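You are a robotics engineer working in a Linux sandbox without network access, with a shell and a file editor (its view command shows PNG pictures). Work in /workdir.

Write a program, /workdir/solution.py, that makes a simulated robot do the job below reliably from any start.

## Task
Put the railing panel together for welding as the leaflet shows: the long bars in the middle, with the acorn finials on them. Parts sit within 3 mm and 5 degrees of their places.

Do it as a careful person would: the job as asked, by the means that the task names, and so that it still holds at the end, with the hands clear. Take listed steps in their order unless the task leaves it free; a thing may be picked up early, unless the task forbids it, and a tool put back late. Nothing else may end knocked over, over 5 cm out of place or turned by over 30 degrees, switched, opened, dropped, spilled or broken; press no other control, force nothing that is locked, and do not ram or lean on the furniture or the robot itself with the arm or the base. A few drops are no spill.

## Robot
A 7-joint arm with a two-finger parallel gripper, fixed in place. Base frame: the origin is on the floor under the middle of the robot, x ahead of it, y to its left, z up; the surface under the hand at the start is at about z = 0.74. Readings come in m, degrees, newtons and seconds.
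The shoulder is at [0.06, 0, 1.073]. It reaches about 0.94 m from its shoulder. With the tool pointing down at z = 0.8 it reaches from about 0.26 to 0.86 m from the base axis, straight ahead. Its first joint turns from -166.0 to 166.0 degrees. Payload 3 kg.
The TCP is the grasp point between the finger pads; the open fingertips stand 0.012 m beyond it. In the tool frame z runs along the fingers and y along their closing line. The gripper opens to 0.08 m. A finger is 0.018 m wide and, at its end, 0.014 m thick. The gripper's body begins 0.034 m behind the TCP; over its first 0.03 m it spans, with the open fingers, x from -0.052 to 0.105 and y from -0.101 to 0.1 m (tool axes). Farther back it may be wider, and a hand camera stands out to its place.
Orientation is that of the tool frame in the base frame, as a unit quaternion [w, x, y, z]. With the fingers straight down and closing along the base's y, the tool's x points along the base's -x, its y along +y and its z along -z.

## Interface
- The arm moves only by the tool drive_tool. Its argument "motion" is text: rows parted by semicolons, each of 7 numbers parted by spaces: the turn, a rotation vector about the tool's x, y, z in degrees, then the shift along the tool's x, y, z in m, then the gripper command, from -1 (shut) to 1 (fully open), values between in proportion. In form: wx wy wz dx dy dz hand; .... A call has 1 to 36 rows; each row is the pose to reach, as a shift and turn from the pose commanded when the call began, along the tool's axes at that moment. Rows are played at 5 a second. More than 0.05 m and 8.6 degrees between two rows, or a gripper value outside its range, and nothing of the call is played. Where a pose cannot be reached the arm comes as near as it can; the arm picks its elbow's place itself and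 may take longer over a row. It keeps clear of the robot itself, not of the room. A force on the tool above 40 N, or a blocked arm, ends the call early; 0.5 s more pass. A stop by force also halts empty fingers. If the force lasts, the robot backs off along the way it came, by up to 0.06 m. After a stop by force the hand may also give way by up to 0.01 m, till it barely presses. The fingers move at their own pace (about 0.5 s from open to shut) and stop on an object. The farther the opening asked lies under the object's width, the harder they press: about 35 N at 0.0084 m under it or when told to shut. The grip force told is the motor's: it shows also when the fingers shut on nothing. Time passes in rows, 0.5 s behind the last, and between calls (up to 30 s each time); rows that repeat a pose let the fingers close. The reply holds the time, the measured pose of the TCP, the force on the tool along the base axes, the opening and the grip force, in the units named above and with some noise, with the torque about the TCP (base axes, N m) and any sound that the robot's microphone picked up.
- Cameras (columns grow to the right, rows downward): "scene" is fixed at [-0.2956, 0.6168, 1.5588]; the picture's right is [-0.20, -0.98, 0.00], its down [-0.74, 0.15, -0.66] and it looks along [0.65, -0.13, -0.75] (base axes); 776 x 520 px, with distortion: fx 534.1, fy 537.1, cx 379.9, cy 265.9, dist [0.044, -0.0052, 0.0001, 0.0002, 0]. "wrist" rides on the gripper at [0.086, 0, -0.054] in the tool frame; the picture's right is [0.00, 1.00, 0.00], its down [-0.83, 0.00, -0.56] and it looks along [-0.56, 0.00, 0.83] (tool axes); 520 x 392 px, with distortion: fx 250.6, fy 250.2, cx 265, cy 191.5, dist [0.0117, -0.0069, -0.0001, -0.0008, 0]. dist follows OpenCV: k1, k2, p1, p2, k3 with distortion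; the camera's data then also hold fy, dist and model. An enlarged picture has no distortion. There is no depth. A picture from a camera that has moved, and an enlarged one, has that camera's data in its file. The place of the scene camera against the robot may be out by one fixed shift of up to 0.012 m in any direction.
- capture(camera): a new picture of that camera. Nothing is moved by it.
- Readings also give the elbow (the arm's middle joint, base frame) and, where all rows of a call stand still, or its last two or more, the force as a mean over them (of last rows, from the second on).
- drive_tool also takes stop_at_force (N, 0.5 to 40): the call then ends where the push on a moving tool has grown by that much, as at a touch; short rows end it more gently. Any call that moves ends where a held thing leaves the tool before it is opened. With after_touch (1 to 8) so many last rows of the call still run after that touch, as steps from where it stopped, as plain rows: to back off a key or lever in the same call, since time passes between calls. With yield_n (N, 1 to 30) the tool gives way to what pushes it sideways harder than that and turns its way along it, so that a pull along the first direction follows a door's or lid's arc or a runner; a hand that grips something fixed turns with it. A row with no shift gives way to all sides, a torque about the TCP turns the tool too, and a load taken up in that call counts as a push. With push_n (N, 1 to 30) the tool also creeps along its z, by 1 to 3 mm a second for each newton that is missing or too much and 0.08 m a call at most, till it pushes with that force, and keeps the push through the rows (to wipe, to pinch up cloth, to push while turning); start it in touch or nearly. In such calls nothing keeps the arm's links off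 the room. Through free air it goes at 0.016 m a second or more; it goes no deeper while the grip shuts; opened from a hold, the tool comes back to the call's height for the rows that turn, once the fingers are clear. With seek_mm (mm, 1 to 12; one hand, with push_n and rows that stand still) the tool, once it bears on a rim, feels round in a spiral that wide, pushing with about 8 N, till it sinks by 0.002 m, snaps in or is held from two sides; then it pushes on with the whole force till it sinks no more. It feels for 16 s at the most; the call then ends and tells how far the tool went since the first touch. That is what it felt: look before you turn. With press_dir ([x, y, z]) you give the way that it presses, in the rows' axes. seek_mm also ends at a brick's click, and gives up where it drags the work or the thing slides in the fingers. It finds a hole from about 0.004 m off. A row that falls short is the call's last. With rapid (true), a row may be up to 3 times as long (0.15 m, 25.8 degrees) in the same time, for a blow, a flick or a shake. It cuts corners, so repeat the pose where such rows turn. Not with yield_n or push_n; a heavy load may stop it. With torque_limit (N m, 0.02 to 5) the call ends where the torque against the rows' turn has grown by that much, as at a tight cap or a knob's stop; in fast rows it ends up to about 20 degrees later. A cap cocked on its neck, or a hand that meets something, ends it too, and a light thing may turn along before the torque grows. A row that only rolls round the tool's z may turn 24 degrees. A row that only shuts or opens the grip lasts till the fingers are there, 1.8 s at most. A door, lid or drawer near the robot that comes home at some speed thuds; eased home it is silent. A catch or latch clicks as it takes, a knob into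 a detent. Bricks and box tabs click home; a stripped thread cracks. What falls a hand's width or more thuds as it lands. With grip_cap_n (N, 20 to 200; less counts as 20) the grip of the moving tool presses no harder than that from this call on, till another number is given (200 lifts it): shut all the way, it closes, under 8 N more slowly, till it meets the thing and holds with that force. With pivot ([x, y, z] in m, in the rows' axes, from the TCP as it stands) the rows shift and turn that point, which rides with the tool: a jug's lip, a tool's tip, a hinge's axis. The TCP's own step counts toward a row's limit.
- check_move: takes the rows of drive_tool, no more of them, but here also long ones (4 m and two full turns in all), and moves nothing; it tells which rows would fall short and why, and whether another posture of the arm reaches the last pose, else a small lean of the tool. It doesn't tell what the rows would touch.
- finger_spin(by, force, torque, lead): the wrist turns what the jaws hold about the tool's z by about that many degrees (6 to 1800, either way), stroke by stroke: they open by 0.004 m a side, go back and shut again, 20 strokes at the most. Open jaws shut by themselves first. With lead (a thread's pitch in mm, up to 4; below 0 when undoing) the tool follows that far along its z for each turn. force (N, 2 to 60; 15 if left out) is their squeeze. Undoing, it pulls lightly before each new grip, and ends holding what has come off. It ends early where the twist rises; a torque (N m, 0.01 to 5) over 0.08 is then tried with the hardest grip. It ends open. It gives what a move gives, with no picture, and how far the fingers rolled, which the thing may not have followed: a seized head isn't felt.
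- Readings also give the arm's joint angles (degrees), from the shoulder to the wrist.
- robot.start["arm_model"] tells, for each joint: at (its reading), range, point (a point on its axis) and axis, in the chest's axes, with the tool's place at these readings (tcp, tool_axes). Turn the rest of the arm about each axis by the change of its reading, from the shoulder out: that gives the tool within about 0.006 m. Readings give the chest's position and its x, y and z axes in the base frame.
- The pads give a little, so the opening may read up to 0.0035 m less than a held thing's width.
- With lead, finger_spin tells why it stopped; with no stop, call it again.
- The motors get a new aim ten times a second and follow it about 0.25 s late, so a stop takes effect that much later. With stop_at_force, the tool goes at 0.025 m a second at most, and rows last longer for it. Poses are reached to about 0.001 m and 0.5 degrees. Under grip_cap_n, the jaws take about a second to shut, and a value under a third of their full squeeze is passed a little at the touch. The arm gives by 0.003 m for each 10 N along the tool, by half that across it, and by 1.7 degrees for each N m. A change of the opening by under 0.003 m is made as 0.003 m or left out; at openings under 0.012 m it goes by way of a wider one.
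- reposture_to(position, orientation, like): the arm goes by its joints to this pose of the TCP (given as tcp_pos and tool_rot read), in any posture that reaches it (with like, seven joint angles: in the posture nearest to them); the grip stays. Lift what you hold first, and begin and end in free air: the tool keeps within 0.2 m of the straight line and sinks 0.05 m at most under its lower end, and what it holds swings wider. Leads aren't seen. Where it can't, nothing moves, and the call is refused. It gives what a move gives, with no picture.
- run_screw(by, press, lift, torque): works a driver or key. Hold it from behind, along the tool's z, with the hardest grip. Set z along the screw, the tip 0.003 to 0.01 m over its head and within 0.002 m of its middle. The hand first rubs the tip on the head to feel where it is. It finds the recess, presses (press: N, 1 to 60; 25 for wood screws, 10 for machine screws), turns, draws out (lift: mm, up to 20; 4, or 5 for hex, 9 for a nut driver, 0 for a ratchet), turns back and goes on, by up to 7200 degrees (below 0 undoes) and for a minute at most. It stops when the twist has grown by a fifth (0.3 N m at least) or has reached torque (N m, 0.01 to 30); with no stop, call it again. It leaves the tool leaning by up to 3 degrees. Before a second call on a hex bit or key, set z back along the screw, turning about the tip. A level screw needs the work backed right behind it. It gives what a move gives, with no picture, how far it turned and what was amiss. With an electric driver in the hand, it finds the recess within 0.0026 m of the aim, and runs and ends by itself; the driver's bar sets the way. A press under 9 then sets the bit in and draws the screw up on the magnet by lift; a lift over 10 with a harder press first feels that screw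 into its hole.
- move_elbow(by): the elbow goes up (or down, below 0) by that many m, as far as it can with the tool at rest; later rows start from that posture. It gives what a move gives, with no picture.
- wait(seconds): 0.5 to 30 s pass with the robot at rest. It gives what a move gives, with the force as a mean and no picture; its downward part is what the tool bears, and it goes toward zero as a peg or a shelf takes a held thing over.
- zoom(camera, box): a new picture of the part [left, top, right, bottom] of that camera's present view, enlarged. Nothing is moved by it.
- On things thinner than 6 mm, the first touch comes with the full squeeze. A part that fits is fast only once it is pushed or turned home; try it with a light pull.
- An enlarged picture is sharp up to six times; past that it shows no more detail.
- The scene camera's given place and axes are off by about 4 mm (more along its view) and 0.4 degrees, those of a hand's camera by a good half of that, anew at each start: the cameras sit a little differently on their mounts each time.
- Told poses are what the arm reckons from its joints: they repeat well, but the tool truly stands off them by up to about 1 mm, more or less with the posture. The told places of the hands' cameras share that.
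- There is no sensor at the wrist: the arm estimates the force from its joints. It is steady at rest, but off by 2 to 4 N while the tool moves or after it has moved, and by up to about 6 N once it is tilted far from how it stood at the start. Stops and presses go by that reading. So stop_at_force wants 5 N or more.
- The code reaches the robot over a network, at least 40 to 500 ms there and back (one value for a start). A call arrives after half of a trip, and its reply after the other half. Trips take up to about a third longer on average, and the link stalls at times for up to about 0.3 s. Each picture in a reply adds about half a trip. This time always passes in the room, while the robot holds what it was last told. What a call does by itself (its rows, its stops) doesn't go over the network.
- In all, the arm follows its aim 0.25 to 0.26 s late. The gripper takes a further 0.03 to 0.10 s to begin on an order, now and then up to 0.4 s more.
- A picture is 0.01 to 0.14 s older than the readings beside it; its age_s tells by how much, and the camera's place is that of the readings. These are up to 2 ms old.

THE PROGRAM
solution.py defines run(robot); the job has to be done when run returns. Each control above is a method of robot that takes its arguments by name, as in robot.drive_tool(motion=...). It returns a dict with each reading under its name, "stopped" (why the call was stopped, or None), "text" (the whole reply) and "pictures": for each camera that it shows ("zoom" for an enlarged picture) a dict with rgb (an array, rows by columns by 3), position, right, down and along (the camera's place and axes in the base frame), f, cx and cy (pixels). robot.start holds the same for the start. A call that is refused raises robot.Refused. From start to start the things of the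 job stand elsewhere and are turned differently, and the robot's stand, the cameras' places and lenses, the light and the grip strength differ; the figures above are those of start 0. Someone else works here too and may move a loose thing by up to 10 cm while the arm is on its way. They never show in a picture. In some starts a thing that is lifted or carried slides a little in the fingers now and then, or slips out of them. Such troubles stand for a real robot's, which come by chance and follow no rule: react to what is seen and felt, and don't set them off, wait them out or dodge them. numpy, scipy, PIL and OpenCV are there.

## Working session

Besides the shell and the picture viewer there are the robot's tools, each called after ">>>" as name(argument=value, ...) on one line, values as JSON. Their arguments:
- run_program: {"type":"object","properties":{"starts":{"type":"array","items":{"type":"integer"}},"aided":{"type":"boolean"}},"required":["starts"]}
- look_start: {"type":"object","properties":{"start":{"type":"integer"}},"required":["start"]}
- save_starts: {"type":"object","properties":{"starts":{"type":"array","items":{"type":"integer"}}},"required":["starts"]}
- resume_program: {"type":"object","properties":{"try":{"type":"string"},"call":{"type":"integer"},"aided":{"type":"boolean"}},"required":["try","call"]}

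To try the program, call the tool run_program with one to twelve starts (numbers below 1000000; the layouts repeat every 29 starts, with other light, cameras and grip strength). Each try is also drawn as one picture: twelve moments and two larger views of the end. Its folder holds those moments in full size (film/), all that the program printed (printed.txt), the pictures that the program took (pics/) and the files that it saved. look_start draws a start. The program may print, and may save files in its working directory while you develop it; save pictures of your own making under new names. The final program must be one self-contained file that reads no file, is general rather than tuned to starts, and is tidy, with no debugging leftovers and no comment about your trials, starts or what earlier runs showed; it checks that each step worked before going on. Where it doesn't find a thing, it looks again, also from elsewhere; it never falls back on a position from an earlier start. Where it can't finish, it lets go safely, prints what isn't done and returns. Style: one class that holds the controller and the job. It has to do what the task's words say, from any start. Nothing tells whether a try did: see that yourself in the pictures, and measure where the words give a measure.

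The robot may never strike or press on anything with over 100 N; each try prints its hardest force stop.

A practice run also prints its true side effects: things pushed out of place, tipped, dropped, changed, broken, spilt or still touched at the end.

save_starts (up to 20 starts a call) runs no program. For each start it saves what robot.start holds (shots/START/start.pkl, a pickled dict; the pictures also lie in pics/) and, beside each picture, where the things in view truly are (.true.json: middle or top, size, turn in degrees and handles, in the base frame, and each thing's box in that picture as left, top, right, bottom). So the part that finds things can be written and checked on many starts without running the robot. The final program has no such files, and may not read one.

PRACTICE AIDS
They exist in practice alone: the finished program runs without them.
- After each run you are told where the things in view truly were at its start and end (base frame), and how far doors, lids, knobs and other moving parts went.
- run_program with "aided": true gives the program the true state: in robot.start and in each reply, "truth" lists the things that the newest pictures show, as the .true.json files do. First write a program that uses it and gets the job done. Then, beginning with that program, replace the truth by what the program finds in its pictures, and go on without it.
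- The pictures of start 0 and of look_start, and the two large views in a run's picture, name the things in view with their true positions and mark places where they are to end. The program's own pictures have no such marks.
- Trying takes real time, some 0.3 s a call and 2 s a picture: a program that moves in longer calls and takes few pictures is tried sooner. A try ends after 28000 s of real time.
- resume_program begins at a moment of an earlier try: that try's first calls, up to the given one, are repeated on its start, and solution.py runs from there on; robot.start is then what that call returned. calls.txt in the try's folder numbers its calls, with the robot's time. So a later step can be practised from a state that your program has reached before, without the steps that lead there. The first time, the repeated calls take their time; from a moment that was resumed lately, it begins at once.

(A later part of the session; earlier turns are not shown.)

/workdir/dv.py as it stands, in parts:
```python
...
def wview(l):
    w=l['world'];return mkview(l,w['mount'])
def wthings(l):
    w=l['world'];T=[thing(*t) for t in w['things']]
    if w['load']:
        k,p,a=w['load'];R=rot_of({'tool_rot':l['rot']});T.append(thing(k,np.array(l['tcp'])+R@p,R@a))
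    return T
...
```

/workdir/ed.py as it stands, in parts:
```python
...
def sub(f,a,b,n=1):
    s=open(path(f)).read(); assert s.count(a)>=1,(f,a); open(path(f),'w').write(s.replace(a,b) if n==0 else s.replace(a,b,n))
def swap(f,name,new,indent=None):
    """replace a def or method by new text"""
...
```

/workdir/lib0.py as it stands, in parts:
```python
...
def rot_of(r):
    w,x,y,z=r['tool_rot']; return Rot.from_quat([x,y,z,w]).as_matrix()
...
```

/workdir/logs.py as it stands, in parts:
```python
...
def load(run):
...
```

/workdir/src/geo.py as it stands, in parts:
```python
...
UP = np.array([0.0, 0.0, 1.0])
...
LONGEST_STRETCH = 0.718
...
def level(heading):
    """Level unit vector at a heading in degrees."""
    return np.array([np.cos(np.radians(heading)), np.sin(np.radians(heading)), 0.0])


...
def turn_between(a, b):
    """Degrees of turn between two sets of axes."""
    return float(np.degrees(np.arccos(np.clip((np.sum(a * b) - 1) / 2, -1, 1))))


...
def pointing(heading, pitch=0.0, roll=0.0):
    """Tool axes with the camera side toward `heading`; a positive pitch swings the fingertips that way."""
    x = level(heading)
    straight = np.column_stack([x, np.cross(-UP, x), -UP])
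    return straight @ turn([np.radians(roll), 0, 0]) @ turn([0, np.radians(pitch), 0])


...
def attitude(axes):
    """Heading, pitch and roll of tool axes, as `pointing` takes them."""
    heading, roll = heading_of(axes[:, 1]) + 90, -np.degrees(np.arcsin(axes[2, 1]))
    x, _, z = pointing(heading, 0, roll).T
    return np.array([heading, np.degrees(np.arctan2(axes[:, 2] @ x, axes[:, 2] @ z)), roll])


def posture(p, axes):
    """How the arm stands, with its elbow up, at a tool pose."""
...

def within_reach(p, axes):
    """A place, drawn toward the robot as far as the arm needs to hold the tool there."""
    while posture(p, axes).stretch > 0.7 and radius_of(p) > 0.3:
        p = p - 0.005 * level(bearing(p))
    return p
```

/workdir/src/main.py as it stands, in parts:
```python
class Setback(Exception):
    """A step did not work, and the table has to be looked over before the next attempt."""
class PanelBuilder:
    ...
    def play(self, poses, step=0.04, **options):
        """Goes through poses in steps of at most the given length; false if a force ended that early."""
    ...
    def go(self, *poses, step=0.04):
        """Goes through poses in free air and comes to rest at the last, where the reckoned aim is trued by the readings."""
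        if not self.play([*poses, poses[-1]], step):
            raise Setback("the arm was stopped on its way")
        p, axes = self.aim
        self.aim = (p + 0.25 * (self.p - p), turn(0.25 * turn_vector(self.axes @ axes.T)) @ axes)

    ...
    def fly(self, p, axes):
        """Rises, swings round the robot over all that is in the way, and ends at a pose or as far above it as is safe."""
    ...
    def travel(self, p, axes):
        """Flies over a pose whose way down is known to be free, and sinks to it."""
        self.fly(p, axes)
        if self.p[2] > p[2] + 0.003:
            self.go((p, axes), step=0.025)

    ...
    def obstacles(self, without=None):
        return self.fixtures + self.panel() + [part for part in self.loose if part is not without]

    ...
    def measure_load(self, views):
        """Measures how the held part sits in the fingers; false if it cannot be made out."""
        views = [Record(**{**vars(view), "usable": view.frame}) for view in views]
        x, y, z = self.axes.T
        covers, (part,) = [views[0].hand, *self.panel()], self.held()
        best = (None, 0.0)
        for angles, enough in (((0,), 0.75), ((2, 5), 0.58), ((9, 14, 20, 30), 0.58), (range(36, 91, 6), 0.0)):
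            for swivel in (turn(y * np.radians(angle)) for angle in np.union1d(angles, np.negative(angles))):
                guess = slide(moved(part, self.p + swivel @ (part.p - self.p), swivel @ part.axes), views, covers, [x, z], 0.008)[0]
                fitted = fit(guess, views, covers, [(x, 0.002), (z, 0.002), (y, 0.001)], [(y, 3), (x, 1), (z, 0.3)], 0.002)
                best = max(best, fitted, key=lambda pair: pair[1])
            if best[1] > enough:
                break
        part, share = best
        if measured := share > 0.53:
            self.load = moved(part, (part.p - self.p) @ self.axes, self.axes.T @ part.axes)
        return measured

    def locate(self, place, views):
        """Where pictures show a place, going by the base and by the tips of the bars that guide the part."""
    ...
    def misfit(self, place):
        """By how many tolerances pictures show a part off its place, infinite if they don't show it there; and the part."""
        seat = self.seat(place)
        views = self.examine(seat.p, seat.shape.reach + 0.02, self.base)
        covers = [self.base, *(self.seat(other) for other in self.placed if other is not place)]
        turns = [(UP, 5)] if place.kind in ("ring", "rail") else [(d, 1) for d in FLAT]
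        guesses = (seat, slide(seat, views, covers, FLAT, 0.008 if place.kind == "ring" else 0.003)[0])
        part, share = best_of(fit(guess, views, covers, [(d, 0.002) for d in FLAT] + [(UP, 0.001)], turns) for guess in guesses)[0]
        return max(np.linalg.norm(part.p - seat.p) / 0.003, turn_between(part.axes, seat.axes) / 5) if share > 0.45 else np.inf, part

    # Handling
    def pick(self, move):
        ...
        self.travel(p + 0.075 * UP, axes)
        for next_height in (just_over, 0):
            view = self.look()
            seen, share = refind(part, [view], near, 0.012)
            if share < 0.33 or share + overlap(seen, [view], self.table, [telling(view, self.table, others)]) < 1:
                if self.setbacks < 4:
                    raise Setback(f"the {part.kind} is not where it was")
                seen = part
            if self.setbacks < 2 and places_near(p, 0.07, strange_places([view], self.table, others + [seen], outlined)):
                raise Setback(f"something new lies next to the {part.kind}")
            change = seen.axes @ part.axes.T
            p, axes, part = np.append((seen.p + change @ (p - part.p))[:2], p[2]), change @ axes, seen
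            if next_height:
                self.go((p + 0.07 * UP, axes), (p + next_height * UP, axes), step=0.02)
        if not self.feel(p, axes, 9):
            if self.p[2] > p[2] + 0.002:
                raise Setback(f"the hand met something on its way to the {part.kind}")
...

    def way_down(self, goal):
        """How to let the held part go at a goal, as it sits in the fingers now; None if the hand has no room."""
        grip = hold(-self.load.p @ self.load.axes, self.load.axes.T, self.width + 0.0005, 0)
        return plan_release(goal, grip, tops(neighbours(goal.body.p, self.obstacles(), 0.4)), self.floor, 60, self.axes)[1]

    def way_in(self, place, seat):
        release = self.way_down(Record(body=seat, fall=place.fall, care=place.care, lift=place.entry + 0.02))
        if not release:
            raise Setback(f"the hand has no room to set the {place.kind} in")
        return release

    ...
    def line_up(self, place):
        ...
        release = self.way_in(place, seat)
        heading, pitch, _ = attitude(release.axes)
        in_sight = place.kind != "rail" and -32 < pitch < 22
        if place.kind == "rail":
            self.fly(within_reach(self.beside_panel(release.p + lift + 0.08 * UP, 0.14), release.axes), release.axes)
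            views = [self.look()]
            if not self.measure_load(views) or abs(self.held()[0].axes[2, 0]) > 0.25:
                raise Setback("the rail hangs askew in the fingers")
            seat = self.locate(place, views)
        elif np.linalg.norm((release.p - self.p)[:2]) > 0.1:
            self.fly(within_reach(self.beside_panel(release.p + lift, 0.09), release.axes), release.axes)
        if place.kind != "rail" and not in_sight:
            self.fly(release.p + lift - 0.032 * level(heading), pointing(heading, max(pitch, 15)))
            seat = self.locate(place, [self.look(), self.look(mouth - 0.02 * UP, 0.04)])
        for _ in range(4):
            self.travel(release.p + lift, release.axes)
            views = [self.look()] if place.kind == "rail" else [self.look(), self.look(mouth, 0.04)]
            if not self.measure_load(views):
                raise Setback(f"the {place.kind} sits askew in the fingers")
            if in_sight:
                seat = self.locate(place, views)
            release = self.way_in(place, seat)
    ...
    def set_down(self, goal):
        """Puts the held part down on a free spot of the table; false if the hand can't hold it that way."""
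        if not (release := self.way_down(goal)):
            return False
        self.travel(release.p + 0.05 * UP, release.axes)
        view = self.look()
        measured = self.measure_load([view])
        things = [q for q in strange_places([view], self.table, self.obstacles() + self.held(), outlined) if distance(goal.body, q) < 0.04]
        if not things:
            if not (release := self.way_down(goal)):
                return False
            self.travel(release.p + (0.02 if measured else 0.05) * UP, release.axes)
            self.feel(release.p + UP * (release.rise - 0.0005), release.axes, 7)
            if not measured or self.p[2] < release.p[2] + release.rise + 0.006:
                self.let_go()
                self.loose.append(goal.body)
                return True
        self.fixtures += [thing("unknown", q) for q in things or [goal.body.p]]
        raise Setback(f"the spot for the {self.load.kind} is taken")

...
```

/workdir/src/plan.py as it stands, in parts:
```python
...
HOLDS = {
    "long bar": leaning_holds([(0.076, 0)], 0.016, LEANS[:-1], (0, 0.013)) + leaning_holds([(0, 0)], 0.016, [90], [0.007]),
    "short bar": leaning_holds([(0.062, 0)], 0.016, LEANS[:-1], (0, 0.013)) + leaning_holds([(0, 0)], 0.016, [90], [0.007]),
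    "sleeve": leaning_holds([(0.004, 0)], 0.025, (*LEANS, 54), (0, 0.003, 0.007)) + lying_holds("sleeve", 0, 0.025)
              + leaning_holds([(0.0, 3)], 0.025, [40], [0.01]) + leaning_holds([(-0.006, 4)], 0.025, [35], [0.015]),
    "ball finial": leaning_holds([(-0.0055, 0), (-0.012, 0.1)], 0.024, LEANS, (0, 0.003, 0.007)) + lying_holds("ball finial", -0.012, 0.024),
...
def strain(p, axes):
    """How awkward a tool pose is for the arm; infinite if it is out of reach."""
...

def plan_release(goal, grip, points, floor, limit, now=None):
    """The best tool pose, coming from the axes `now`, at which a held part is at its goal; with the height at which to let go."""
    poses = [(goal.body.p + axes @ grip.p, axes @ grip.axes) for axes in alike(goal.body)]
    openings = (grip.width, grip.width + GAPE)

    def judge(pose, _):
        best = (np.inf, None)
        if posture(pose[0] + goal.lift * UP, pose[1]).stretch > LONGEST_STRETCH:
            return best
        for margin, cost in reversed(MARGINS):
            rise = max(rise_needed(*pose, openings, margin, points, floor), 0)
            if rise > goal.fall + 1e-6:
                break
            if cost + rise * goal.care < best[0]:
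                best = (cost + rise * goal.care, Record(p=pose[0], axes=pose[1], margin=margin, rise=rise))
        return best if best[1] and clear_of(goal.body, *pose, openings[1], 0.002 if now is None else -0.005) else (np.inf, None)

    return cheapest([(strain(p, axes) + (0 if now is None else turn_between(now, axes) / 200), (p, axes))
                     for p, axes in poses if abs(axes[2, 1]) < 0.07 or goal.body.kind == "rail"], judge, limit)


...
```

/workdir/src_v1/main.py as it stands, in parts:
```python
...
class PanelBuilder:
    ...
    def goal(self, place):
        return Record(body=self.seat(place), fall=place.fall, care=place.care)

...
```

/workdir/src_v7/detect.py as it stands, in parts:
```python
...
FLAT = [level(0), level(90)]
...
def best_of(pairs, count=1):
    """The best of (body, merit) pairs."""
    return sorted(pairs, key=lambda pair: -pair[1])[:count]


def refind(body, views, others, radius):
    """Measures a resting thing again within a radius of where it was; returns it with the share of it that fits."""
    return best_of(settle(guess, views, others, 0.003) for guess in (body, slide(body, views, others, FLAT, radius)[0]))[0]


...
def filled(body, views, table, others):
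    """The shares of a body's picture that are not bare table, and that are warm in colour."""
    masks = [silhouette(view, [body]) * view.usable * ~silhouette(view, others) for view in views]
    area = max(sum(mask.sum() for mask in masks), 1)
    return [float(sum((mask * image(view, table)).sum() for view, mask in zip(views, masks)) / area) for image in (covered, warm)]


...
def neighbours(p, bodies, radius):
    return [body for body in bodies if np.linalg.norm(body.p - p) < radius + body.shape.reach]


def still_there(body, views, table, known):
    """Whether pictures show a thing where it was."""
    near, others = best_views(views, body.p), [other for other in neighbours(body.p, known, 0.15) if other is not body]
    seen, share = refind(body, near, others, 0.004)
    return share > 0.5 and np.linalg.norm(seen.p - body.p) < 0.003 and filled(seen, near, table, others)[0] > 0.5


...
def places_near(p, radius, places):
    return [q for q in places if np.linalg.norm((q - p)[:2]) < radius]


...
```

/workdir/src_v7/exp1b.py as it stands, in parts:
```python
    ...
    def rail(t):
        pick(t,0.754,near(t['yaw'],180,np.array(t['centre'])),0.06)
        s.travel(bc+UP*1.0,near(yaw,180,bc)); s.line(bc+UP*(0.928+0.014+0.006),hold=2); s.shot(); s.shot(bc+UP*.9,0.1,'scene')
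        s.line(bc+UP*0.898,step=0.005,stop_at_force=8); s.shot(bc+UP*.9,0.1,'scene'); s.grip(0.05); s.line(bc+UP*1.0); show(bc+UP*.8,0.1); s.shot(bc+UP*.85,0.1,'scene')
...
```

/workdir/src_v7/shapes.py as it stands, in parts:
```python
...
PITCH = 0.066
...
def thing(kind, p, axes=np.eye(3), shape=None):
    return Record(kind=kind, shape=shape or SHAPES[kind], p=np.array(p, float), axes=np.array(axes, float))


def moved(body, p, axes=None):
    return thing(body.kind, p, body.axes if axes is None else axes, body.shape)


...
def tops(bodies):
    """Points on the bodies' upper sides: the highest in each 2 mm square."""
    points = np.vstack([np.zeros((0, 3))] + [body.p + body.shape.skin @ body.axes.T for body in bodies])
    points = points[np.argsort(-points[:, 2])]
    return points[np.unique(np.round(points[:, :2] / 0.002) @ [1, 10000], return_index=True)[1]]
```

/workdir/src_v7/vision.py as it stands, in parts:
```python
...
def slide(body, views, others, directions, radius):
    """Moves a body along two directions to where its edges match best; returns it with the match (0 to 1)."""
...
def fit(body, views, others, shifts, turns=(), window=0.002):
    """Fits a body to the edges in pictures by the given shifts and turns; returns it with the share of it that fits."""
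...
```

```bash
cd /workdir && cat dv.py | head -60; cat src/shapes.py | sed -n 1,140p
```

```text
from vt import *
def wview(l):
    w=l['world'];return mkview(l,w['mount'])
def wthings(l):
    w=l['world'];T=[thing(*t) for t in w['things']]
    if w['load']:
        k,p,a=w['load'];R=rot_of({'tool_rot':l['rot']});T.append(thing(k,np.array(l['tcp'])+R@p,R@a))
    return T
def shot(l,k=1,over=True):
    v=wview(l);T=wthings(l)
    im=draw(v,[t for t in T if np.linalg.norm(t.p-v.eye)<0.6] if over else [],T,k=k) if over else cv2.resize(v.rgb[:,:,::-1],None,fx=k,fy=k,interpolation=cv2.INTER_CUBIC)
    cv2.putText(im,'%d %s'%(l['i'],l['tag']),(4,14),0,0.5,(0,255,255),1);return im
if __name__=='__main__':
    ims=[]
    for a in sys.argv[3:]:
        run,ids=a.split(':');L=load('runs/'+run)
        for i in ids.split(','):
            over=not i.endswith('r');i=int(i.rstrip('r'))
            while L[i]['name']!='zoom': i-=1
            ims.append(shot(L[i],1,over))
    mont(ims,'v/'+sys.argv[1],int(sys.argv[2]),520)
def box(low, high, rounding=0.0, bore=0.0):
    """A box. Its edges along x may be rounded, and it may be drilled for the bars."""
    low, high = np.array(low, float), np.array(high, float)
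    return Record(round=False, centre=(low + high) / 2, half=(high - low) / 2, rounding=rounding, bore=bore)


def circle_edges(centre, radius, below, above, sharp, count=48):
    """Edges round a level circle between two faces, each given by its (outward, upward) normal."""
    out = np.array([level(a) for a in (np.arange(count) + 0.5) * 360 / count])
    faces = [n[0] * out + n[1] * UP for n in (below, above)]
    return np.column_stack([centre + radius * out, np.cross(UP, out), *faces, np.full(count, sharp)])


def line_edges(a, b, one, other, sharp, step=0.004):
    """Edges along a straight line between two faces."""
    a, b = np.array(a, float), np.array(b, float)
    count = max(1, round(np.linalg.norm(b - a) / step))
    points = a + np.outer((np.arange(count) + 0.5) / count, b - a)
    return np.column_stack([points, np.tile([*unit(b - a), *one, *other, sharp], (count, 1))])


def turned_shape(profile, tone, bore=0.0, socket=0.0, step=0.002):
    """A body of revolution about z from its outer (radius, height) profile in mm, centred on its middle."""
    profile = np.array(profile, float) / 1000
    profile[:, 1] -= profile[-1, 1] / 2
    run = unit(np.diff(profile, axis=0))
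    normals = [(0, -1), *np.column_stack([run[:, 1], -run[:, 0]]), (0, 1)]
    edges = []
    for (r, z), below, above in zip(profile, normals, normals[1:]):
        edges.append(circle_edges(z * UP, r, below, above, np.dot(below, above) < 0.85))
    for (r0, z0), (r1, z1), n in zip(profile, profile[1:], normals[1:]):
        for a in np.arange(0, 360, 7.5):
            faces = [n[0] * level(a + side) + n[1] * UP for side in (-3.75, 3.75)]
            edges.append(line_edges(r0 * level(a) + z0 * UP, r1 * level(a) + z1 * UP, *faces, False, step))
    half = profile[-1, 1]
    if bore or socket:
        edges.append(circle_edges(-half * UP, bore or socket, (0, -1), (-1, 0), True))
    if bore:
        edges.append(circle_edges(half * UP, bore, (0, 1), (-1, 0), True))
    solid = Record(round=True, radii=profile[:, 0], heights=profile[:, 1], bore=bore)
    size, edges = np.array([profile[:, 0].max(), profile[:, 0].max(), half]), np.vstack(edges)
    return Record(solids=[solid], edges=edges, skin=edges[::2, :3], tone=tone, half=size, reach=np.linalg.norm(size[1:]))


def box_edges(solid):
    edges, rounding = [], solid.rounding
    for axis in range(3):
        along, one, other = np.roll(np.eye(3), -axis, axis=0)
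        for a, b in itertools.product((one, -one), (other, -other)):
            middle, span = solid.centre + (a + b) * solid.half, along * solid.half
            if axis or not rounding:
                edges.append(line_edges(middle - span, middle + span, a, b, True))
                continue
            fan = [a * np.cos(t) + b * np.sin(t) for t in np.linspace(0, np.pi / 2, 7)]
            for n0, n1 in zip(fan, fan[1:]):
                point = middle + rounding * (unit(n0 + n1) - a - b)
                edges.append(line_edges(point - span, point + span, n0, n1, False))
    return edges


def block_shape(boxes, tone):
    """A body of boxes, the first of which may be a drilled tube."""
    tube, edges = boxes[0], [edge for solid in boxes for edge in box_edges(solid)]
    for x in HOLES if tube.bore else ():
        for side in (-1, 1):
            edges.append(circle_edges(tube.centre + [x, 0, side * tube.half[2]], tube.bore, (0, side), (0, side), True))
    skin = [solid.centre + solid.half * np.array(list(itertools.product(*(np.linspace(-1, 1, int(h / 0.004) + 2) for h in solid.half))))
            for solid in boxes]
    size = np.max([np.abs(solid.centre) + solid.half for solid in boxes], axis=0)
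    return Record(solids=boxes, edges=np.vstack(edges), skin=np.vstack(skin), tone=tone, half=size, reach=np.linalg.norm(size))


def bar_shape(length):
    return turned_shape([(6.3, 0), (8, 2), (8, length - 2), (6.3, length)], "steel", bore=0.006, step=0.004)


PITCH = 0.066
HOLES = PITCH * np.array([-1.5, -0.5, 0.5, 1.5])
RACK_HOLES = 0.05 * np.array([-1.5, -0.5, 0.5, 1.5])
SOCKET = [(12, 0), (12, 16.5), (7, 21)]
BALL = [(14 * np.sin(a), 33 - 14 * np.cos(a)) for a in np.radians(np.linspace(32, 177, 16))]
ACORN = [(11, 22.5), (13, 25), (13.5, 28.5), (12.9, 33), (11.2, 38), (8.7, 42), (5.2, 46), (1.9, 49)]
SHAPES = {
    "long bar": bar_shape(180),
    "short bar": bar_shape(152),
    "sleeve": turned_shape([(11.7, 0), (12.5, 0.8), (12.5, 24.2), (11.7, 25)], "steel", bore=0.0086),
    "ring": turned_shape([(24, 0), (24, 20)], "black", bore=0.0215),
    "ball finial": turned_shape(SOCKET + BALL, "black", socket=0.0086),
    "acorn finial": turned_shape(SOCKET + ACORN, "brass", socket=0.0086),
    "rail": block_shape([box([-0.125, -0.015, -0.0075], [0.125, 0.015, 0.0075], 0.002, 0.0085)], "steel"),
    "base": block_shape([box([-0.14, -0.02, 0.006], [0.14, 0.02, 0.036], 0.003, 0.008), box([-0.14, -0.06, 0], [-0.1, 0.06, 0.006]),
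                         box([0.1, -0.06, 0], [0.14, 0.06, 0.006])], "steel"),
    "rack": block_shape([box([-0.1, -0.023, 0], [0.1, 0.023, 0.03])], "wood"),
    "tray": block_shape([box([-0.11, -0.035, 0], [0.11, 0.035, 0.004]), box([-0.11, -0.027, 0.004], [0.11, -0.017, 0.014]),
                         box([-0.11, 0.017, 0.004], [0.11, 0.027, 0.014])], "wood"),
    "unknown": turned_shape([(20, 0), (20, 60)], "any"),
    "leaflet": block_shape([box([-0.21, 0, 0], [0.21, 0.003, 0.297])], "paper"),
}


def thing(kind, p, axes=np.eye(3), shape=None):
    return Record(kind=kind, shape=shape or SHAPES[kind], p=np.array(p, float), axes=np.array(axes, float))


def moved(body, p, axes=None):
    return thing(body.kind, p, body.axes if axes is None else axes, body.shape)


def distance(body, points, hollow=False):
    """Signed distance of points from a body; never more than the true one."""
    local = (points - body.p) @ body.axes
    gaps = []
    for solid in body.shape.solids:
        if solid.round:
            r, z = np.hypot(local[..., 0], local[..., 1]), local[..., 2]
            side, end = r - np.interp(z, solid.heights, solid.radii), np.abs(z) - solid.heights[-1]
            if hollow and solid.bore:
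                side = np.maximum(side, solid.bore - r)
            over = np.stack([side, end], axis=-1)
        else:
            over = np.abs(local - solid.centre) - solid.half
            corner = over[..., 1:] + solid.rounding
            side = np.linalg.norm(np.maximum(corner, 0), axis=-1) + np.minimum(corner.max(axis=-1), 0) - solid.rounding
            if hollow and solid.bore:
                side = np.maximum(side, solid.bore - np.hypot(np.abs(local[..., :1] - HOLES).min(axis=-1), local[..., 1]))
            over = np.stack([side, over[..., 0]], axis=-1)
        gaps.append(np.linalg.norm(np.maximum(over, 0), axis=-1) + np.minimum(over.max(axis=-1), 0))
    return np.min(gaps, axis=0)


def loose_shape(boxes):
    size = np.max([np.abs(solid.centre) + solid.half for solid in boxes], axis=0)
    return Record(solids=boxes, half=size, reach=np.linalg.norm(size))


def tops(bodies):
    """Points on the bodies' upper sides: the highest in each 2 mm square."""
    points = np.vstack([np.zeros((0, 3))] + [body.p + body.shape.skin @ body.axes.T for body in bodies])
    points = points[np.argsort(-points[:, 2])]
    return points[np.unique(np.round(points[:, :2] / 0.002) @ [1, 10000], return_index=True)[1]]
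```

```bash
cd /workdir && cat > t73.py <<'E'
from t16 import *
np.set_printoptions(precision=1,suppress=True,linewidth=200)
for run,a,b in (('025_start22',257,272),('025_start48',295,311),('025_start48',351,366)):
    L=load('runs/'+run)
    for i in range(a,b):
        l=L[i]
        if l['name']=='drive_tool':
            ax=rot_of({'tool_rot':l['rot']});p=np.array(l['tcp']);ar=posture(p,ax)
            print(run,i,p*1e3,attitude(ax),'stretch %.3f bend %.0f spin %.0f'%(ar.stretch,ar.bend,ar.spin),round(strain(p,ax),2))
E
python t73.py
```

```text
025_start22 258 [351.8 490.3 940. ] [-11.7  45.   -0.1] stretch 0.477 bend 53 spin -9 4.16
025_start22 261 [352.1 491.6 940.2] [-56.3  45.5   0.3] stretch 0.579 bend 84 spin 6 3.95
025_start22 264 [353.6 491.8 954. ] [243.6  45.6  -0.2] stretch 0.665 bend 111 spin 42 3.58
025_start22 265 [353.8 491.8 938.8] [243.5  45.5  -0.2] stretch 0.663 bend 109 spin 42 3.58
025_start22 268 [351.8 492.4 945.9] [258.3  45.5  -0.2] stretch 0.655 bend 107 spin 31 3.66
025_start22 269 [352.  492.3 938.2] [258.2  45.5  -0.2] stretch 0.654 bend 106 spin 31 3.67
025_start48 296 [376.  332.5 940.6] [-86.   45.1   0.1] stretch 0.505 bend 85 spin 20 3.76
025_start48 299 [376.4 332.4 955. ] [258.7  45.7   0.1] stretch 0.532 bend 92 spin 27 3.75
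025_start48 300 [375.5 331.5 939.2] [258.5  45.9   0. ] stretch 0.529 bend 91 spin 27 3.75
025_start48 303 [376.7 332.4 967.9] [243.6  45.9  -0.4] stretch 0.550 bend 98 spin 34 3.72
025_start48 304 [376.2 332.3 938.6] [243.5  45.6   0.1] stretch 0.544 bend 94 spin 35 3.65
025_start48 307 [375.8 332.  960.6] [258.5  45.9  -0.1] stretch 0.533 bend 93 spin 27 3.77
025_start48 308 [375.4 332.1 938.7] [258.6  45.7  -0.1] stretch 0.529 bend 91 spin 27 3.74
025_start48 352 [375.3 332.9 939.8] [-86.2  45.3   0. ] stretch 0.506 bend 85 spin 20 3.76
025_start48 355 [376.8 332.1 955.6] [258.5  45.8  -0.2] stretch 0.533 bend 93 spin 27 3.76
025_start48 356 [375.9 331.5 939. ] [258.4  45.7  -0.2] stretch 0.529 bend 91 spin 27 3.77
025_start48 359 [374.3 331.8 939.6] [-42.1  45.5  -0.6] stretch 0.413 bend 63 spin 2 4.17
025_start48 362 [376.6 332.3 955.8] [258.4  45.4  -0.3] stretch 0.532 bend 92 spin 26 3.75
025_start48 363 [376.5 332.  938. ] [258.4  45.4  -0.3] stretch 0.529 bend 90 spin 27 3.75
```

```bash
cd /workdir && cat > t74.py <<'E'
from t16 import *
import glob,time
np.set_printoptions(precision=2,suppress=True,linewidth=220)
runs=sorted(glob.glob('runs/025_*')+glob.glob('runs/021_*')+glob.glob('runs/019_*'))
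for run in runs:
    try: L=load(run)
    except Exception as e: continue
    last=-9
    for l in L:
        if l['name']=='zoom' and l['tag'] in('line_up',) and l['world']['load'] and l['world']['load'][0]=='rail':
            first=l['i']-last>4;last=l['i']
            if not first: continue
            v=wview(l);v.usable=v.frame;T=wthings(l);part=T[-1];R=rot_of({'tool_rot':l['rot']});x,y,z=R.T
            covers=[v.hand];out=[];t=time.time()
            for s in (-PITCH,0,PITCH):
                g,m=slide(moved(part,part.p+s*x),[v],covers,[x,z],0.008)
                f,sh=fit(g,[v],covers,[(x,0.002),(z,0.002),(y,0.001)],[(y,3),(x,1),(z,0.3)],0.002)
                out+=[sh]
            off=[]
            for s in (-0.033,-0.02,0.02,0.033):
                g,m=slide(moved(part,part.p+s*x),[v],covers,[x,z],0.008)
                f,sh=fit(g,[v],covers,[(x,0.002),(z,0.002),(y,0.001)],[(y,3),(x,1),(z,0.3)],0.002)
                off+=[sh]
            print(run[5:],l['i'],(l['world']['load'][1]*1e3).round(),attitude(R).round()[1],np.array(out),np.array(off),'%.1f'%(time.time()-t),'<<<' if np.argmax(out)!=1 else '')
E
python t74.py
```

```text
019_start100 284 [0. 0. 7.] -0.0 [0.61 0.72 0.73] [0.36 0.49 0.42 0.32] 1.2 <<<
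019_start100 433 [0. 0. 7.] -0.0 [0.69 0.8  0.76] [0.34 0.43 0.44 0.37] 1.2 
019_start25 312 [0. 0. 7.] 0.0 [0.74 0.83 0.82] [0.37 0.33 0.45 0.34] 1.3 
019_start25 453 [0. 0. 7.] 0.0 [0.72 0.81 0.78] [0.36 0.43 0.43 0.33] 1.2 
019_start26 366 [0. 0. 7.] 0.0 [0.75 0.82 0.76] [0.32 0.37 0.41 0.34] 1.3 
019_start27 283 [0. 0. 7.] -0.0 [0.75 0.84 0.81] [0.38 0.42 0.24 0.35] 1.3 
019_start27 371 [-33.   0.   7.] 0.0 [0.78 0.78 0.78] [0.33 0.35 0.32 0.35] 1.4 
019_start28 300 [0. 0. 7.] -0.0 [0.74 0.84 0.82] [0.28 0.44 0.38 0.31] 1.3 
019_start28 390 [0. 0. 7.] -0.0 [0.71 0.81 0.81] [0.3  0.37 0.38 0.3 ] 1.3 
019_start89 463 [0. 0. 7.] -0.0 [0.81 0.8  0.79] [0.28 0.31 0.44 0.34] 1.3 <<<
019_start89 569 [24.  0. 25.] 30.0 [0.25 0.32 0.25] [0.13 0.27 0.18 0.24] 1.0 
019_start89 579 [20. -2. 29.] 23.0 [0.28 0.34 0.21] [0.2  0.23 0.27 0.18] 1.1 
019_start89 667 [0. 0. 7.] 0.0 [0.79 0.85 0.81] [0.37 0.39 0.5  0.37] 1.3 
019_start89 675 [-0. -0.  7.] 1.0 [0.72 0.87 0.81] [0.32 0.37 0.46 0.32] 1.3 
019_start92 284 [0. 0. 7.] 0.0 [0.68 0.74 0.71] [0.32 0.37 0.39 0.19] 1.2 
019_start92 370 [0. 0. 7.] 0.0 [0.7  0.78 0.75] [0.33 0.33 0.38 0.29] 1.3 
019_start95 356 [0. 0. 7.] -0.0 [0.73 0.81 0.76] [0.34 0.39 0.38 0.33] 1.3 
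019_start95 458 [0. 0. 7.] -0.0 [0.71 0.76 0.72] [0.32 0.47 0.42 0.32] 1.2 
021_start15 355 [0. 0. 7.] -0.0 [0.67 0.74 0.73] [0.3  0.47 0.44 0.31] 1.2 
021_start15 483 [0. 0. 7.] -0.0 [0.72 0.78 0.69] [0.32 0.38 0.42 0.32] 1.2 
021_start16 340 [0. 0. 7.] -0.0 [0.73 0.85 0.8 ] [0.35 0.42 0.48 0.33] 1.2 
021_start18 294 [0. 0. 7.] 0.0 [0.84 0.93 0.87] [0.3  0.34 0.45 0.33] 1.2 
021_start18 381 [-29.   0.  18.] -15.0 [0.4  0.84 0.13] [0.41 0.49 0.44 0.4 ] 1.4 
021_start19 333 [0. 0. 7.] 0.0 [0.7  0.8  0.79] [0.37 0.46 0.39 0.3 ] 1.3 
021_start19 449 [0. 0. 7.] -0.0 [0.69 0.78 0.78] [0.33 0.44 0.43 0.31] 1.3 
021_start55 295 [0. 0. 7.] 0.0 [0.75 0.8  0.76] [0.33 0.45 0.43 0.32] 1.3 
021_start55 409 [29.  0. 18.] 15.0 [0.44 0.87 0.27] [0.35 0.39 0.36 0.33] 1.0 
021_start55 418 [29.  0. 21.] 16.0 [0.39 0.78 0.21] [0.35 0.46 0.36 0.4 ] 1.1 
025_start20 314 [0. 0. 7.] 0.0 [0.72 0.84 0.84] [0.37 0.42 0.26 0.36] 1.3 <<<
025_start20 401 [0. 0. 7.] -0.0 [0.72 0.82 0.8 ] [0.36 0.28 0.43 0.35] 1.3 
025_start21 295 [0. 0. 7.] 0.0 [0.74 0.83 0.81] [0.34 0.42 0.43 0.3 ] 1.3 
025_start21 406 [33.  0.  7.] -0.0 [0.81 0.81 0.74] [0.34 0.44 0.37 0.3 ] 1.2 
025_start22 340 [0. 0. 7.] 0.0 [0.75 0.91 0.63] [0.33 0.4  0.43 0.29] 1.4 
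025_start22 449 [-33.   0.   7.] 0.0 [0.29 0.39 0.39] [0.24 0.19 0.23 0.2 ] 1.5 
025_start23 279 [0. 0. 7.] -0.0 [0.57 0.7  0.76] [0.29 0.28 0.37 0.34] 1.4 <<<
025_start23 366 [33.  0.  7.] 0.0 [0.76 0.77 0.61] [0.38 0.39 0.39 0.35] 1.2 
025_start24 287 [0. 0. 7.] -0.0 [0.75 0.81 0.76] [0.24 0.42 0.39 0.25] 1.4 
025_start24 374 [33.  0.  7.] -0.0 [0.79 0.8  0.73] [0.29 0.37 0.35 0.31] 1.2 
025_start45 277 [0. 0. 7.] -0.0 [0.77 0.86 0.81] [0.33 0.41 0.44 0.33] 1.4 
025_start45 381 [0. 0. 7.] 0.0 [0.78 0.83 0.79] [0.31 0.39 0.43 0.34] 1.4 
025_start48 427 [0. 0. 7.] -0.0 [0.7  0.77 0.75] [0.3  0.41 0.39 0.26] 1.3 
025_start48 539 [0. 0. 7.] -0.0 [0.69 0.69 0.65] [0.29 0.4  0.38 0.29] 1.3 <<<
```

```bash
cd /workdir && cat > t75.py <<'E'
from t16 import *
import glob,time
np.set_printoptions(precision=2,suppress=True,linewidth=220)
def ends_of(rail):
    edges = rail.shape.edges
    return thing(rail.kind, rail.p, rail.axes, Record(**{**vars(rail.shape), "edges": np.repeat(edges[np.abs(edges[:, 0]) > 0.1249], 4, axis=0)}))
def ms(rail,views,others):
    return np.array([slide(ends_of(moved(rail,rail.p+s*rail.axes[:,0])),views,others,rail.axes.T[:2],0.003)[1] for s in (-PITCH,0,PITCH)])
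runs=sorted(glob.glob('runs/025_*')+glob.glob('runs/021_*')+glob.glob('runs/019_*'))
for run in runs:
    try: L=load(run)
    except Exception as e: continue
    last=-9;row=[]
    for l in L:
        if l['name']!='zoom': continue
        T=wthings(l);tcp=np.array(l['tcp'])
        if l['tag']=='pick':
            loose=[t for t in T if t.kind in HOLDS]
            part=min(loose,key=lambda t:np.linalg.norm((t.p-tcp)[:2]))
            if part.kind!='rail': continue
            v=wview(l);oth=neighbours(part.p,[t for t in T if t is not part],0.15)
            seen,sh=refind(part,[v],oth,0.012)
            row.append('p%d %.2f %s'%(l['i'],sh,ms(seen,[v],oth)))
        if l['tag'] in('line_up',) and l['world']['load'] and l['world']['load'][0]=='rail':
            first=l['i']-last>4;last=l['i']
            if not first: continue
            v=wview(l);v.usable=v.frame;part=T[-1];R=rot_of({'tool_rot':l['rot']});x,y,z=R.T
            covers=[v.hand]
            g,m=slide(part,[v],covers,[x,z],0.008)
            f,sh=fit(g,[v],covers,[(x,0.002),(z,0.002),(y,0.001)],[(y,3),(x,1),(z,0.3)],0.002)
            row.append('H%d %.2f %s'%(l['i'],sh,ms(f,[v],covers)))
            print(run[5:],' | '.join(row));row=[]
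E
python t75.py
```

```text
019_start100 p277 0.81 [ 0.05  0.48 -0.1 ] | p279 0.86 [ 0.06  0.47 -0.07] | H284 0.72 [ 0.04  0.   -0.04]
019_start100 p363 0.86 [ 0.03  0.47 -0.12] | p365 0.28 [ 0.01 -0.04 -0.04] | p426 0.92 [ 0.06  0.47 -0.05] | p428 0.89 [ 0.09  0.47 -0.  ] | H433 0.80 [0.04 0.   0.04]
019_start25 p305 0.84 [-0.07  0.48  0.13] | p307 0.82 [-0.04  0.47  0.07] | H312 0.83 [ 0.05  0.   -0.04]
019_start25 p418 0.91 [-0.11  0.49  0.07] | p420 0.89 [-0.02  0.48  0.03] | p446 0.91 [-0.08  0.49  0.07] | p448 0.90 [-0.04  0.48  0.05] | H453 0.81 [ 0.06  0.   -0.02]
019_start26 p359 1.00 [-0.1   0.48  0.18] | p361 0.93 [-0.04  0.5   0.11] | H366 0.82 [0.12 0.   0.04]
019_start27 p276 0.90 [ 0.04  0.5  -0.09] | p278 0.89 [ 0.06  0.51 -0.02] | H283 0.84 [ 0.11  0.   -0.02]
019_start27 p364 0.94 [ 0.1   0.47 -0.09] | p366 0.92 [ 0.18  0.   -0.03] | H371 0.78 [0.11 0.   0.  ]
019_start28 p293 0.99 [-0.12  0.48  0.11] | p295 0.90 [-0.04  0.44  0.09] | H300 0.84 [0.11 0.   0.03]
019_start28 p382 0.78 [-0.09  0.46  0.05] | p384 0.81 [-0.05  0.45  0.09] | H390 0.81 [0.09 0.   0.02]
019_start89 p456 0.92 [-0.1   0.49  0.04] | p458 0.91 [-0.04  0.    0.12] | H463 0.80 [0.11 0.   0.04]
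019_start89 p562 0.85 [0.14 0.88 0.12] | p564 0.92 [0.68 0.   0.1 ] | H569 0.32 [0.01 0.   0.41]
019_start89 H579 0.34 [0.02 0.   0.01]
019_start89 p622 0.85 [-0.09  0.18  0.53] | p624 0.99 [-0.02  0.    0.44] | p660 0.92 [-0.07  0.48  0.24] | p662 0.97 [-0.   0.   0.1] | H667 0.85 [ 0.05  0.   -0.06]
019_start89 H675 0.87 [ 0.07  0.   -0.  ]
019_start92 p277 0.98 [-0.08  0.46  0.07] | p279 0.86 [-0.04  0.32  0.05] | H284 0.74 [0.06 0.   0.01]
019_start92 p363 0.85 [-0.09  0.49  0.07] | p365 0.79 [-0.05  0.4   0.05] | H370 0.78 [0.04 0.   0.01]
019_start95 p94 0.90 [-0.06  0.47  0.15] | p96 0.93 [-0.02  0.    0.14] | p349 0.90 [-0.14  0.46  0.07] | p351 0.86 [-0.12  0.47  0.08] | H356 0.81 [0.06 0.   0.05]
019_start95 p451 0.86 [-0.09  0.48  0.08] | p453 0.89 [-0.02  0.47  0.09] | H458 0.76 [ 0.14  0.   -0.01]
021_start15 p348 0.96 [-0.05  0.48  0.09] | p350 0.91 [-0.01  0.45  0.09] | H355 0.74 [ 0.19  0.   -0.01]
021_start15 p476 0.82 [-0.08  0.39  0.17] | p478 0.87 [0.05 0.68 0.2 ] | H483 0.78 [ 0.2   0.   -0.05]
021_start16 p333 0.90 [-0.08  0.48  0.07] | p335 0.93 [0.01 0.45 0.07] | H340 0.85 [0.06 0.   0.01]
021_start18 p287 0.84 [ 0.03  0.48 -0.11] | p289 0.74 [ 0.02  0.48 -0.09] | H294 0.93 [0.06 0.   0.02]
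021_start18 p374 0.88 [-0.05  0.48  0.2 ] | p376 0.86 [0.06 0.47 0.11] | H381 0.84 [ 0.29  0.49 -0.02]
021_start19 p326 0.96 [-0.06  0.49  0.1 ] | p328 0.92 [0.   0.47 0.1 ] | H333 0.80 [ 0.15  0.   -0.02]
021_start19 p442 0.68 [-0.08  0.48  0.15] | p444 0.67 [-0.06  0.48  0.11] | H449 0.78 [ 0.09  0.   -0.01]
021_start55 p288 1.00 [-0.09  0.49  0.15] | p290 0.91 [-0.03  0.49  0.09] | H295 0.80 [0.09 0.   0.05]
021_start55 p402 0.85 [0.13 0.73 0.1 ] | p404 0.91 [0.18 0.24 0.17] | H409 0.87 [-0.01  0.   -0.03]
021_start55 H418 0.78 [ 0.  0. -0.]
025_start20 p273 0.82 [-0.09  0.47  0.09] | p275 0.90 [-0.01  0.46  0.1 ] | p307 0.85 [-0.09  0.47  0.1 ] | p309 0.91 [-0.02  0.47  0.08] | H314 0.84 [ 0.12  0.   -0.05]
025_start20 p394 0.93 [-0.07  0.48  0.07] | p396 0.91 [0.   0.46 0.05] | H401 0.82 [ 0.09  0.   -0.06]
025_start21 p86 0.92 [-0.18  0.5  -0.09] | p88 0.77 [-0.13  0.   -0.1 ] | p288 0.98 [ 0.07  0.46 -0.05] | p290 0.92 [ 0.08  0.46 -0.02] | H295 0.83 [0.06 0.   0.06]
025_start21 p376 0.92 [ 0.1   0.48 -0.07] | p399 0.92 [ 0.06  0.48 -0.09] | p401 0.78 [ 0.    0.48 -0.05] | H406 0.81 [ 0.    0.   -0.07]
025_start22 p333 0.93 [-0.05  0.46  0.08] | p335 0.91 [-0.    0.46  0.09] | H340 0.91 [ 0.09  0.   -0.02]
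025_start22 p420 0.92 [0.17 0.83 0.07] | p422 0.92 [0.07 0.6  0.11] | p442 0.38 [0.02 0.48 0.06] | p444 0.34 [0.18 0.21 0.03] | H449 0.39 [0.14 0.   0.  ]
025_start23 p272 0.74 [ 0.12  0.49 -0.09] | p274 0.51 [-0.1   0.41  0.48] | H279 0.70 [0.09 0.   0.48]
025_start23 p358 0.92 [-0.13  0.48  0.02] | p360 0.87 [-0.01  0.48  0.  ] | H366 0.77 [0.   0.   0.05]
025_start24 p280 0.91 [ 0.05  0.48 -0.08] | p282 0.87 [ 0.08  0.   -0.01] | H287 0.81 [0.08 0.   0.02]
025_start24 p367 0.89 [-0.    0.49 -0.13] | p369 0.92 [ 0.    0.49 -0.02] | H374 0.80 [0.   0.   0.03]
025_start45 p270 0.84 [-0.08  0.46  0.08] | p272 0.88 [-0.03  0.43  0.14] | H277 0.86 [0.1  0.   0.02]
025_start45 p374 0.81 [0.16 0.38 0.02] | p376 0.93 [0.19 0.65 0.01] | H381 0.83 [0.08 0.   0.02]
025_start48 p420 0.93 [-0.08  0.48  0.05] | p422 0.92 [-0.03  0.48  0.04] | H427 0.77 [ 0.09  0.   -0.04]
025_start48 p532 0.82 [-0.07  0.48  0.07] | p534 0.77 [-0.04  0.47  0.07] | H539 0.69 [ 0.06  0.   -0.01]
```

```bash
cd /workdir && cp -r src src_v8 && python - <<'E'
from ed import *
swap('vision','tip_of','''
def with_edges(body, edges):
    return thing(body.kind, body.p, body.axes, Record(**{**vars(body.shape), "edges": edges}))


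def tip_of(bar):
    """A standing bar with only the edges of its upper end."""
    return with_edges(bar, bar.shape.edges[bar.shape.edges[:, 2] > bar.shape.half[2] - 0.02])


def by_its_ends(part, views, others):
    """A part as it is given; but a rail, whose holes all look alike, one hole farther on if the pictures show an end of it there."""
    if part.kind != "rail":
        return part
    ends = np.repeat(part.shape.edges[np.abs(part.shape.edges[:, 0]) > part.shape.half[0] - 1e-6], 4, axis=0)
    guesses = [part, *(moved(part, part.p + shift * part.axes[:, 0]) for shift in (-PITCH, PITCH))]
    matches = [slide(with_edges(guess, ends), views, others, part.axes.T[:2], 0.003)[1] for guess in guesses]
    return guesses[np.argmax([max(matches[0], 0.35), *matches[1:]])]
''')
sub('detect','''    return share > 0.5 and np.linalg.norm(seen.p - body.p) < 0.003 and filled(seen, near, table, others)[0] > 0.5''',
'''    return share > 0.5 and np.linalg.norm(by_its_ends(seen, near, others).p - body.p) < 0.003 and filled(seen, near, table, others)[0] > 0.5''')
sub('main','''            if self.setbacks < 2 and places_near(p, 0.07''','''            if self.setbacks < 2 and by_its_ends(seen, [view], near) is not seen:
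                raise Setback(f"the {part.kind} has been shifted")
            if self.setbacks < 2 and places_near(p, 0.07''')
sub('main','''        if measured := share > 0.53:
''','''        if measured := share > 0.53 and (self.setbacks > 4 or by_its_ends(part, views, covers) is part):
''')
sub('main','''        part, share = best_of(fit(guess, views, covers, [(d, 0.002) for d in FLAT] + [(UP, 0.001)], turns) for guess in guesses)[0]
''','''        part, share = best_of(fit(guess, views, covers, [(d, 0.002) for d in FLAT] + [(UP, 0.001)], turns) for guess in guesses)[0]
        part = by_its_ends(part, views, covers)
''')
# reach
sub('geo','''def within_reach(p, axes):''','''def within_reach(p, axes, stretch=0.7):''')
sub('geo','''posture(p, axes).stretch > 0.7 and''','''posture(p, axes).stretch > stretch and''')
sub('main','''        if not self.play([*poses, poses[-1]], step):
''','''        poses = [(within_reach(p, axes, LONGEST_STRETCH + 0.001), axes) for p, axes in poses]
        if not self.play([*poses, poses[-1]], step):
''')
sub('main','''            self.fly(release.p + lift - 0.032 * level(heading), pointing(heading, max(pitch, 15)))
''','''            behind = release.p + lift - 0.032 * level(heading)
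            self.fly(behind, pointing(heading, pitch if pitch > 15 and posture(behind, release.axes).stretch < 0.71 else 15))
''')
# keep the heading once lined up
sub('plan','''def plan_release(goal, grip, points, floor, limit, now=None):
    """The best tool pose, coming from the axes `now`, at which a held part is at its goal; with the height at which to let go."""''',
'''def plan_release(goal, grip, points, floor, limit, now=None, inertia=0.0):
    """The best tool pose at which a held part is at its goal, with the height at which to let go.

    If the part is in the hand already, `now` are the tool's axes and `inertia` is the cost of each degree of turn from them."""''')
sub('plan','turn_between(now, axes) / 200)','inertia * turn_between(now, axes))')
sub('main','''    def way_down(self, goal):''','''    def way_down(self, goal, lined_up=False):''')
sub('main','''        return plan_release(goal, grip, tops(neighbours(goal.body.p, self.obstacles(), 0.4)), self.floor, 60, self.axes)[1]''',
'''        points = tops(neighbours(goal.body.p, self.obstacles(), 0.4))
        return plan_release(goal, grip, points, self.floor, 140 if lined_up else 60, self.axes, 0.4 if lined_up else 0.005)[1]''')
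sub('main','''    def way_in(self, place, seat):
        release = self.way_down(Record(body=seat, fall=place.fall, care=place.care, lift=place.entry + 0.02))''','''    def way_in(self, place, seat, lined_up=False):
        release = self.way_down(Record(body=seat, fall=place.fall, care=place.care, lift=place.entry + 0.02), lined_up)''')
sub('main','''                seat = self.locate(place, views)
            release = self.way_in(place, seat)''','''                seat = self.locate(place, views)
            release = self.way_in(place, seat, lined_up=True)''')
sub('main','''            if not (release := self.way_down(goal)):
                return False
            self.travel(release.p + (0.02''','''            if not (release := self.way_down(goal, lined_up=True)):
                return False
            self.travel(release.p + (0.02''')
E
grep -n "stretch" src/main.py src/geo.py src/plan.py | cut -c1-170; cat mk.sh sm.sh; cat t43.py | head -30
```

```text
src/main.py:458:            self.fly(behind, pointing(heading, pitch if pitch > 15 and posture(behind, release.axes).stretch < 0.71 else 15))
src/geo.py:78:        stretch = np.linalg.norm(wrist - SHOULDER)
src/geo.py:79:        out = (wrist - SHOULDER) / stretch
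src/geo.py:81:        span = min(stretch, UPPER_ARM + FOREARM)
src/geo.py:87:    return Record(elbow=elbow, wrist=wrist, stretch=stretch, forearm=forearm, offset=offset, left=left,
src/geo.py:101:def within_reach(p, axes, stretch=0.7):
src/geo.py:103:    while posture(p, axes).stretch > stretch and radius_of(p) > 0.3:
src/plan.py:96:    if not (0.27 < arm.stretch < LONGEST_STRETCH and spin < 156 and 5 < arm.bend < 135 and arm.twist < 100 and radius_of(arm.wrist) > 0.19):
src/plan.py:98:    unsteady = arm.bend < 14 and arm.stretch < 0.7
src/plan.py:99:    return (max(arm.stretch - 0.69, 0) / 0.015 + max(arm.stretch - 0.709, 0) / 0.003 + max(spin - 110, 0) / 60
src/plan.py:152:        if posture(pose[0] + goal.lift * UP, pose[1]).stretch > LONGEST_STRETCH:
#!/bin/bash
cd /workdir/src; cat geo.py shapes.py body.py vision.py detect.py plan.py main.py rec.py $@ tail.py > ../solution.py; cd ..; python -c "exec(open('solution.py').read())"
#!/bin/bash
# sm.sh run : short summary
for d in runs/$1_start*; do echo "$d $(grep -h 'thuds' $d/out.txt | cut -d' ' -f3-) rings: $(grep 'misfit ring' $d/out.txt | sed -E 's/ +/ /g; s/\[ /[/g' | awk '{printf "%s(%s) ",$5,$9}') max other: $(grep 'misfit' $d/out.txt | grep -v ring | sed -E 's/.*misfit [a-z ]+ ([0-9.inf]+) \[.*/\1/' | sort -g | tail -2 | xargs)"; done
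import re,glob,sys
for f in sorted(sum((glob.glob('runs/%s_*/out.txt'%r) for r in sys.argv[1:]),[])):
    last={}
    for l in open(f):
        l=re.sub(r' +',' ',l.strip())
        for k in ('release','feel','load','base','====='):
            if '] '+k in l: last[k]=l.split(k,1)[1]
        if 'misfit ring' in l and 'inf' not in l:
            print(f[5:16],last['====='][5:],'|',last['release'],'|',last['load'].split('True')[0],'|',last['feel'],'|',l.split('] ',2)[2])
```

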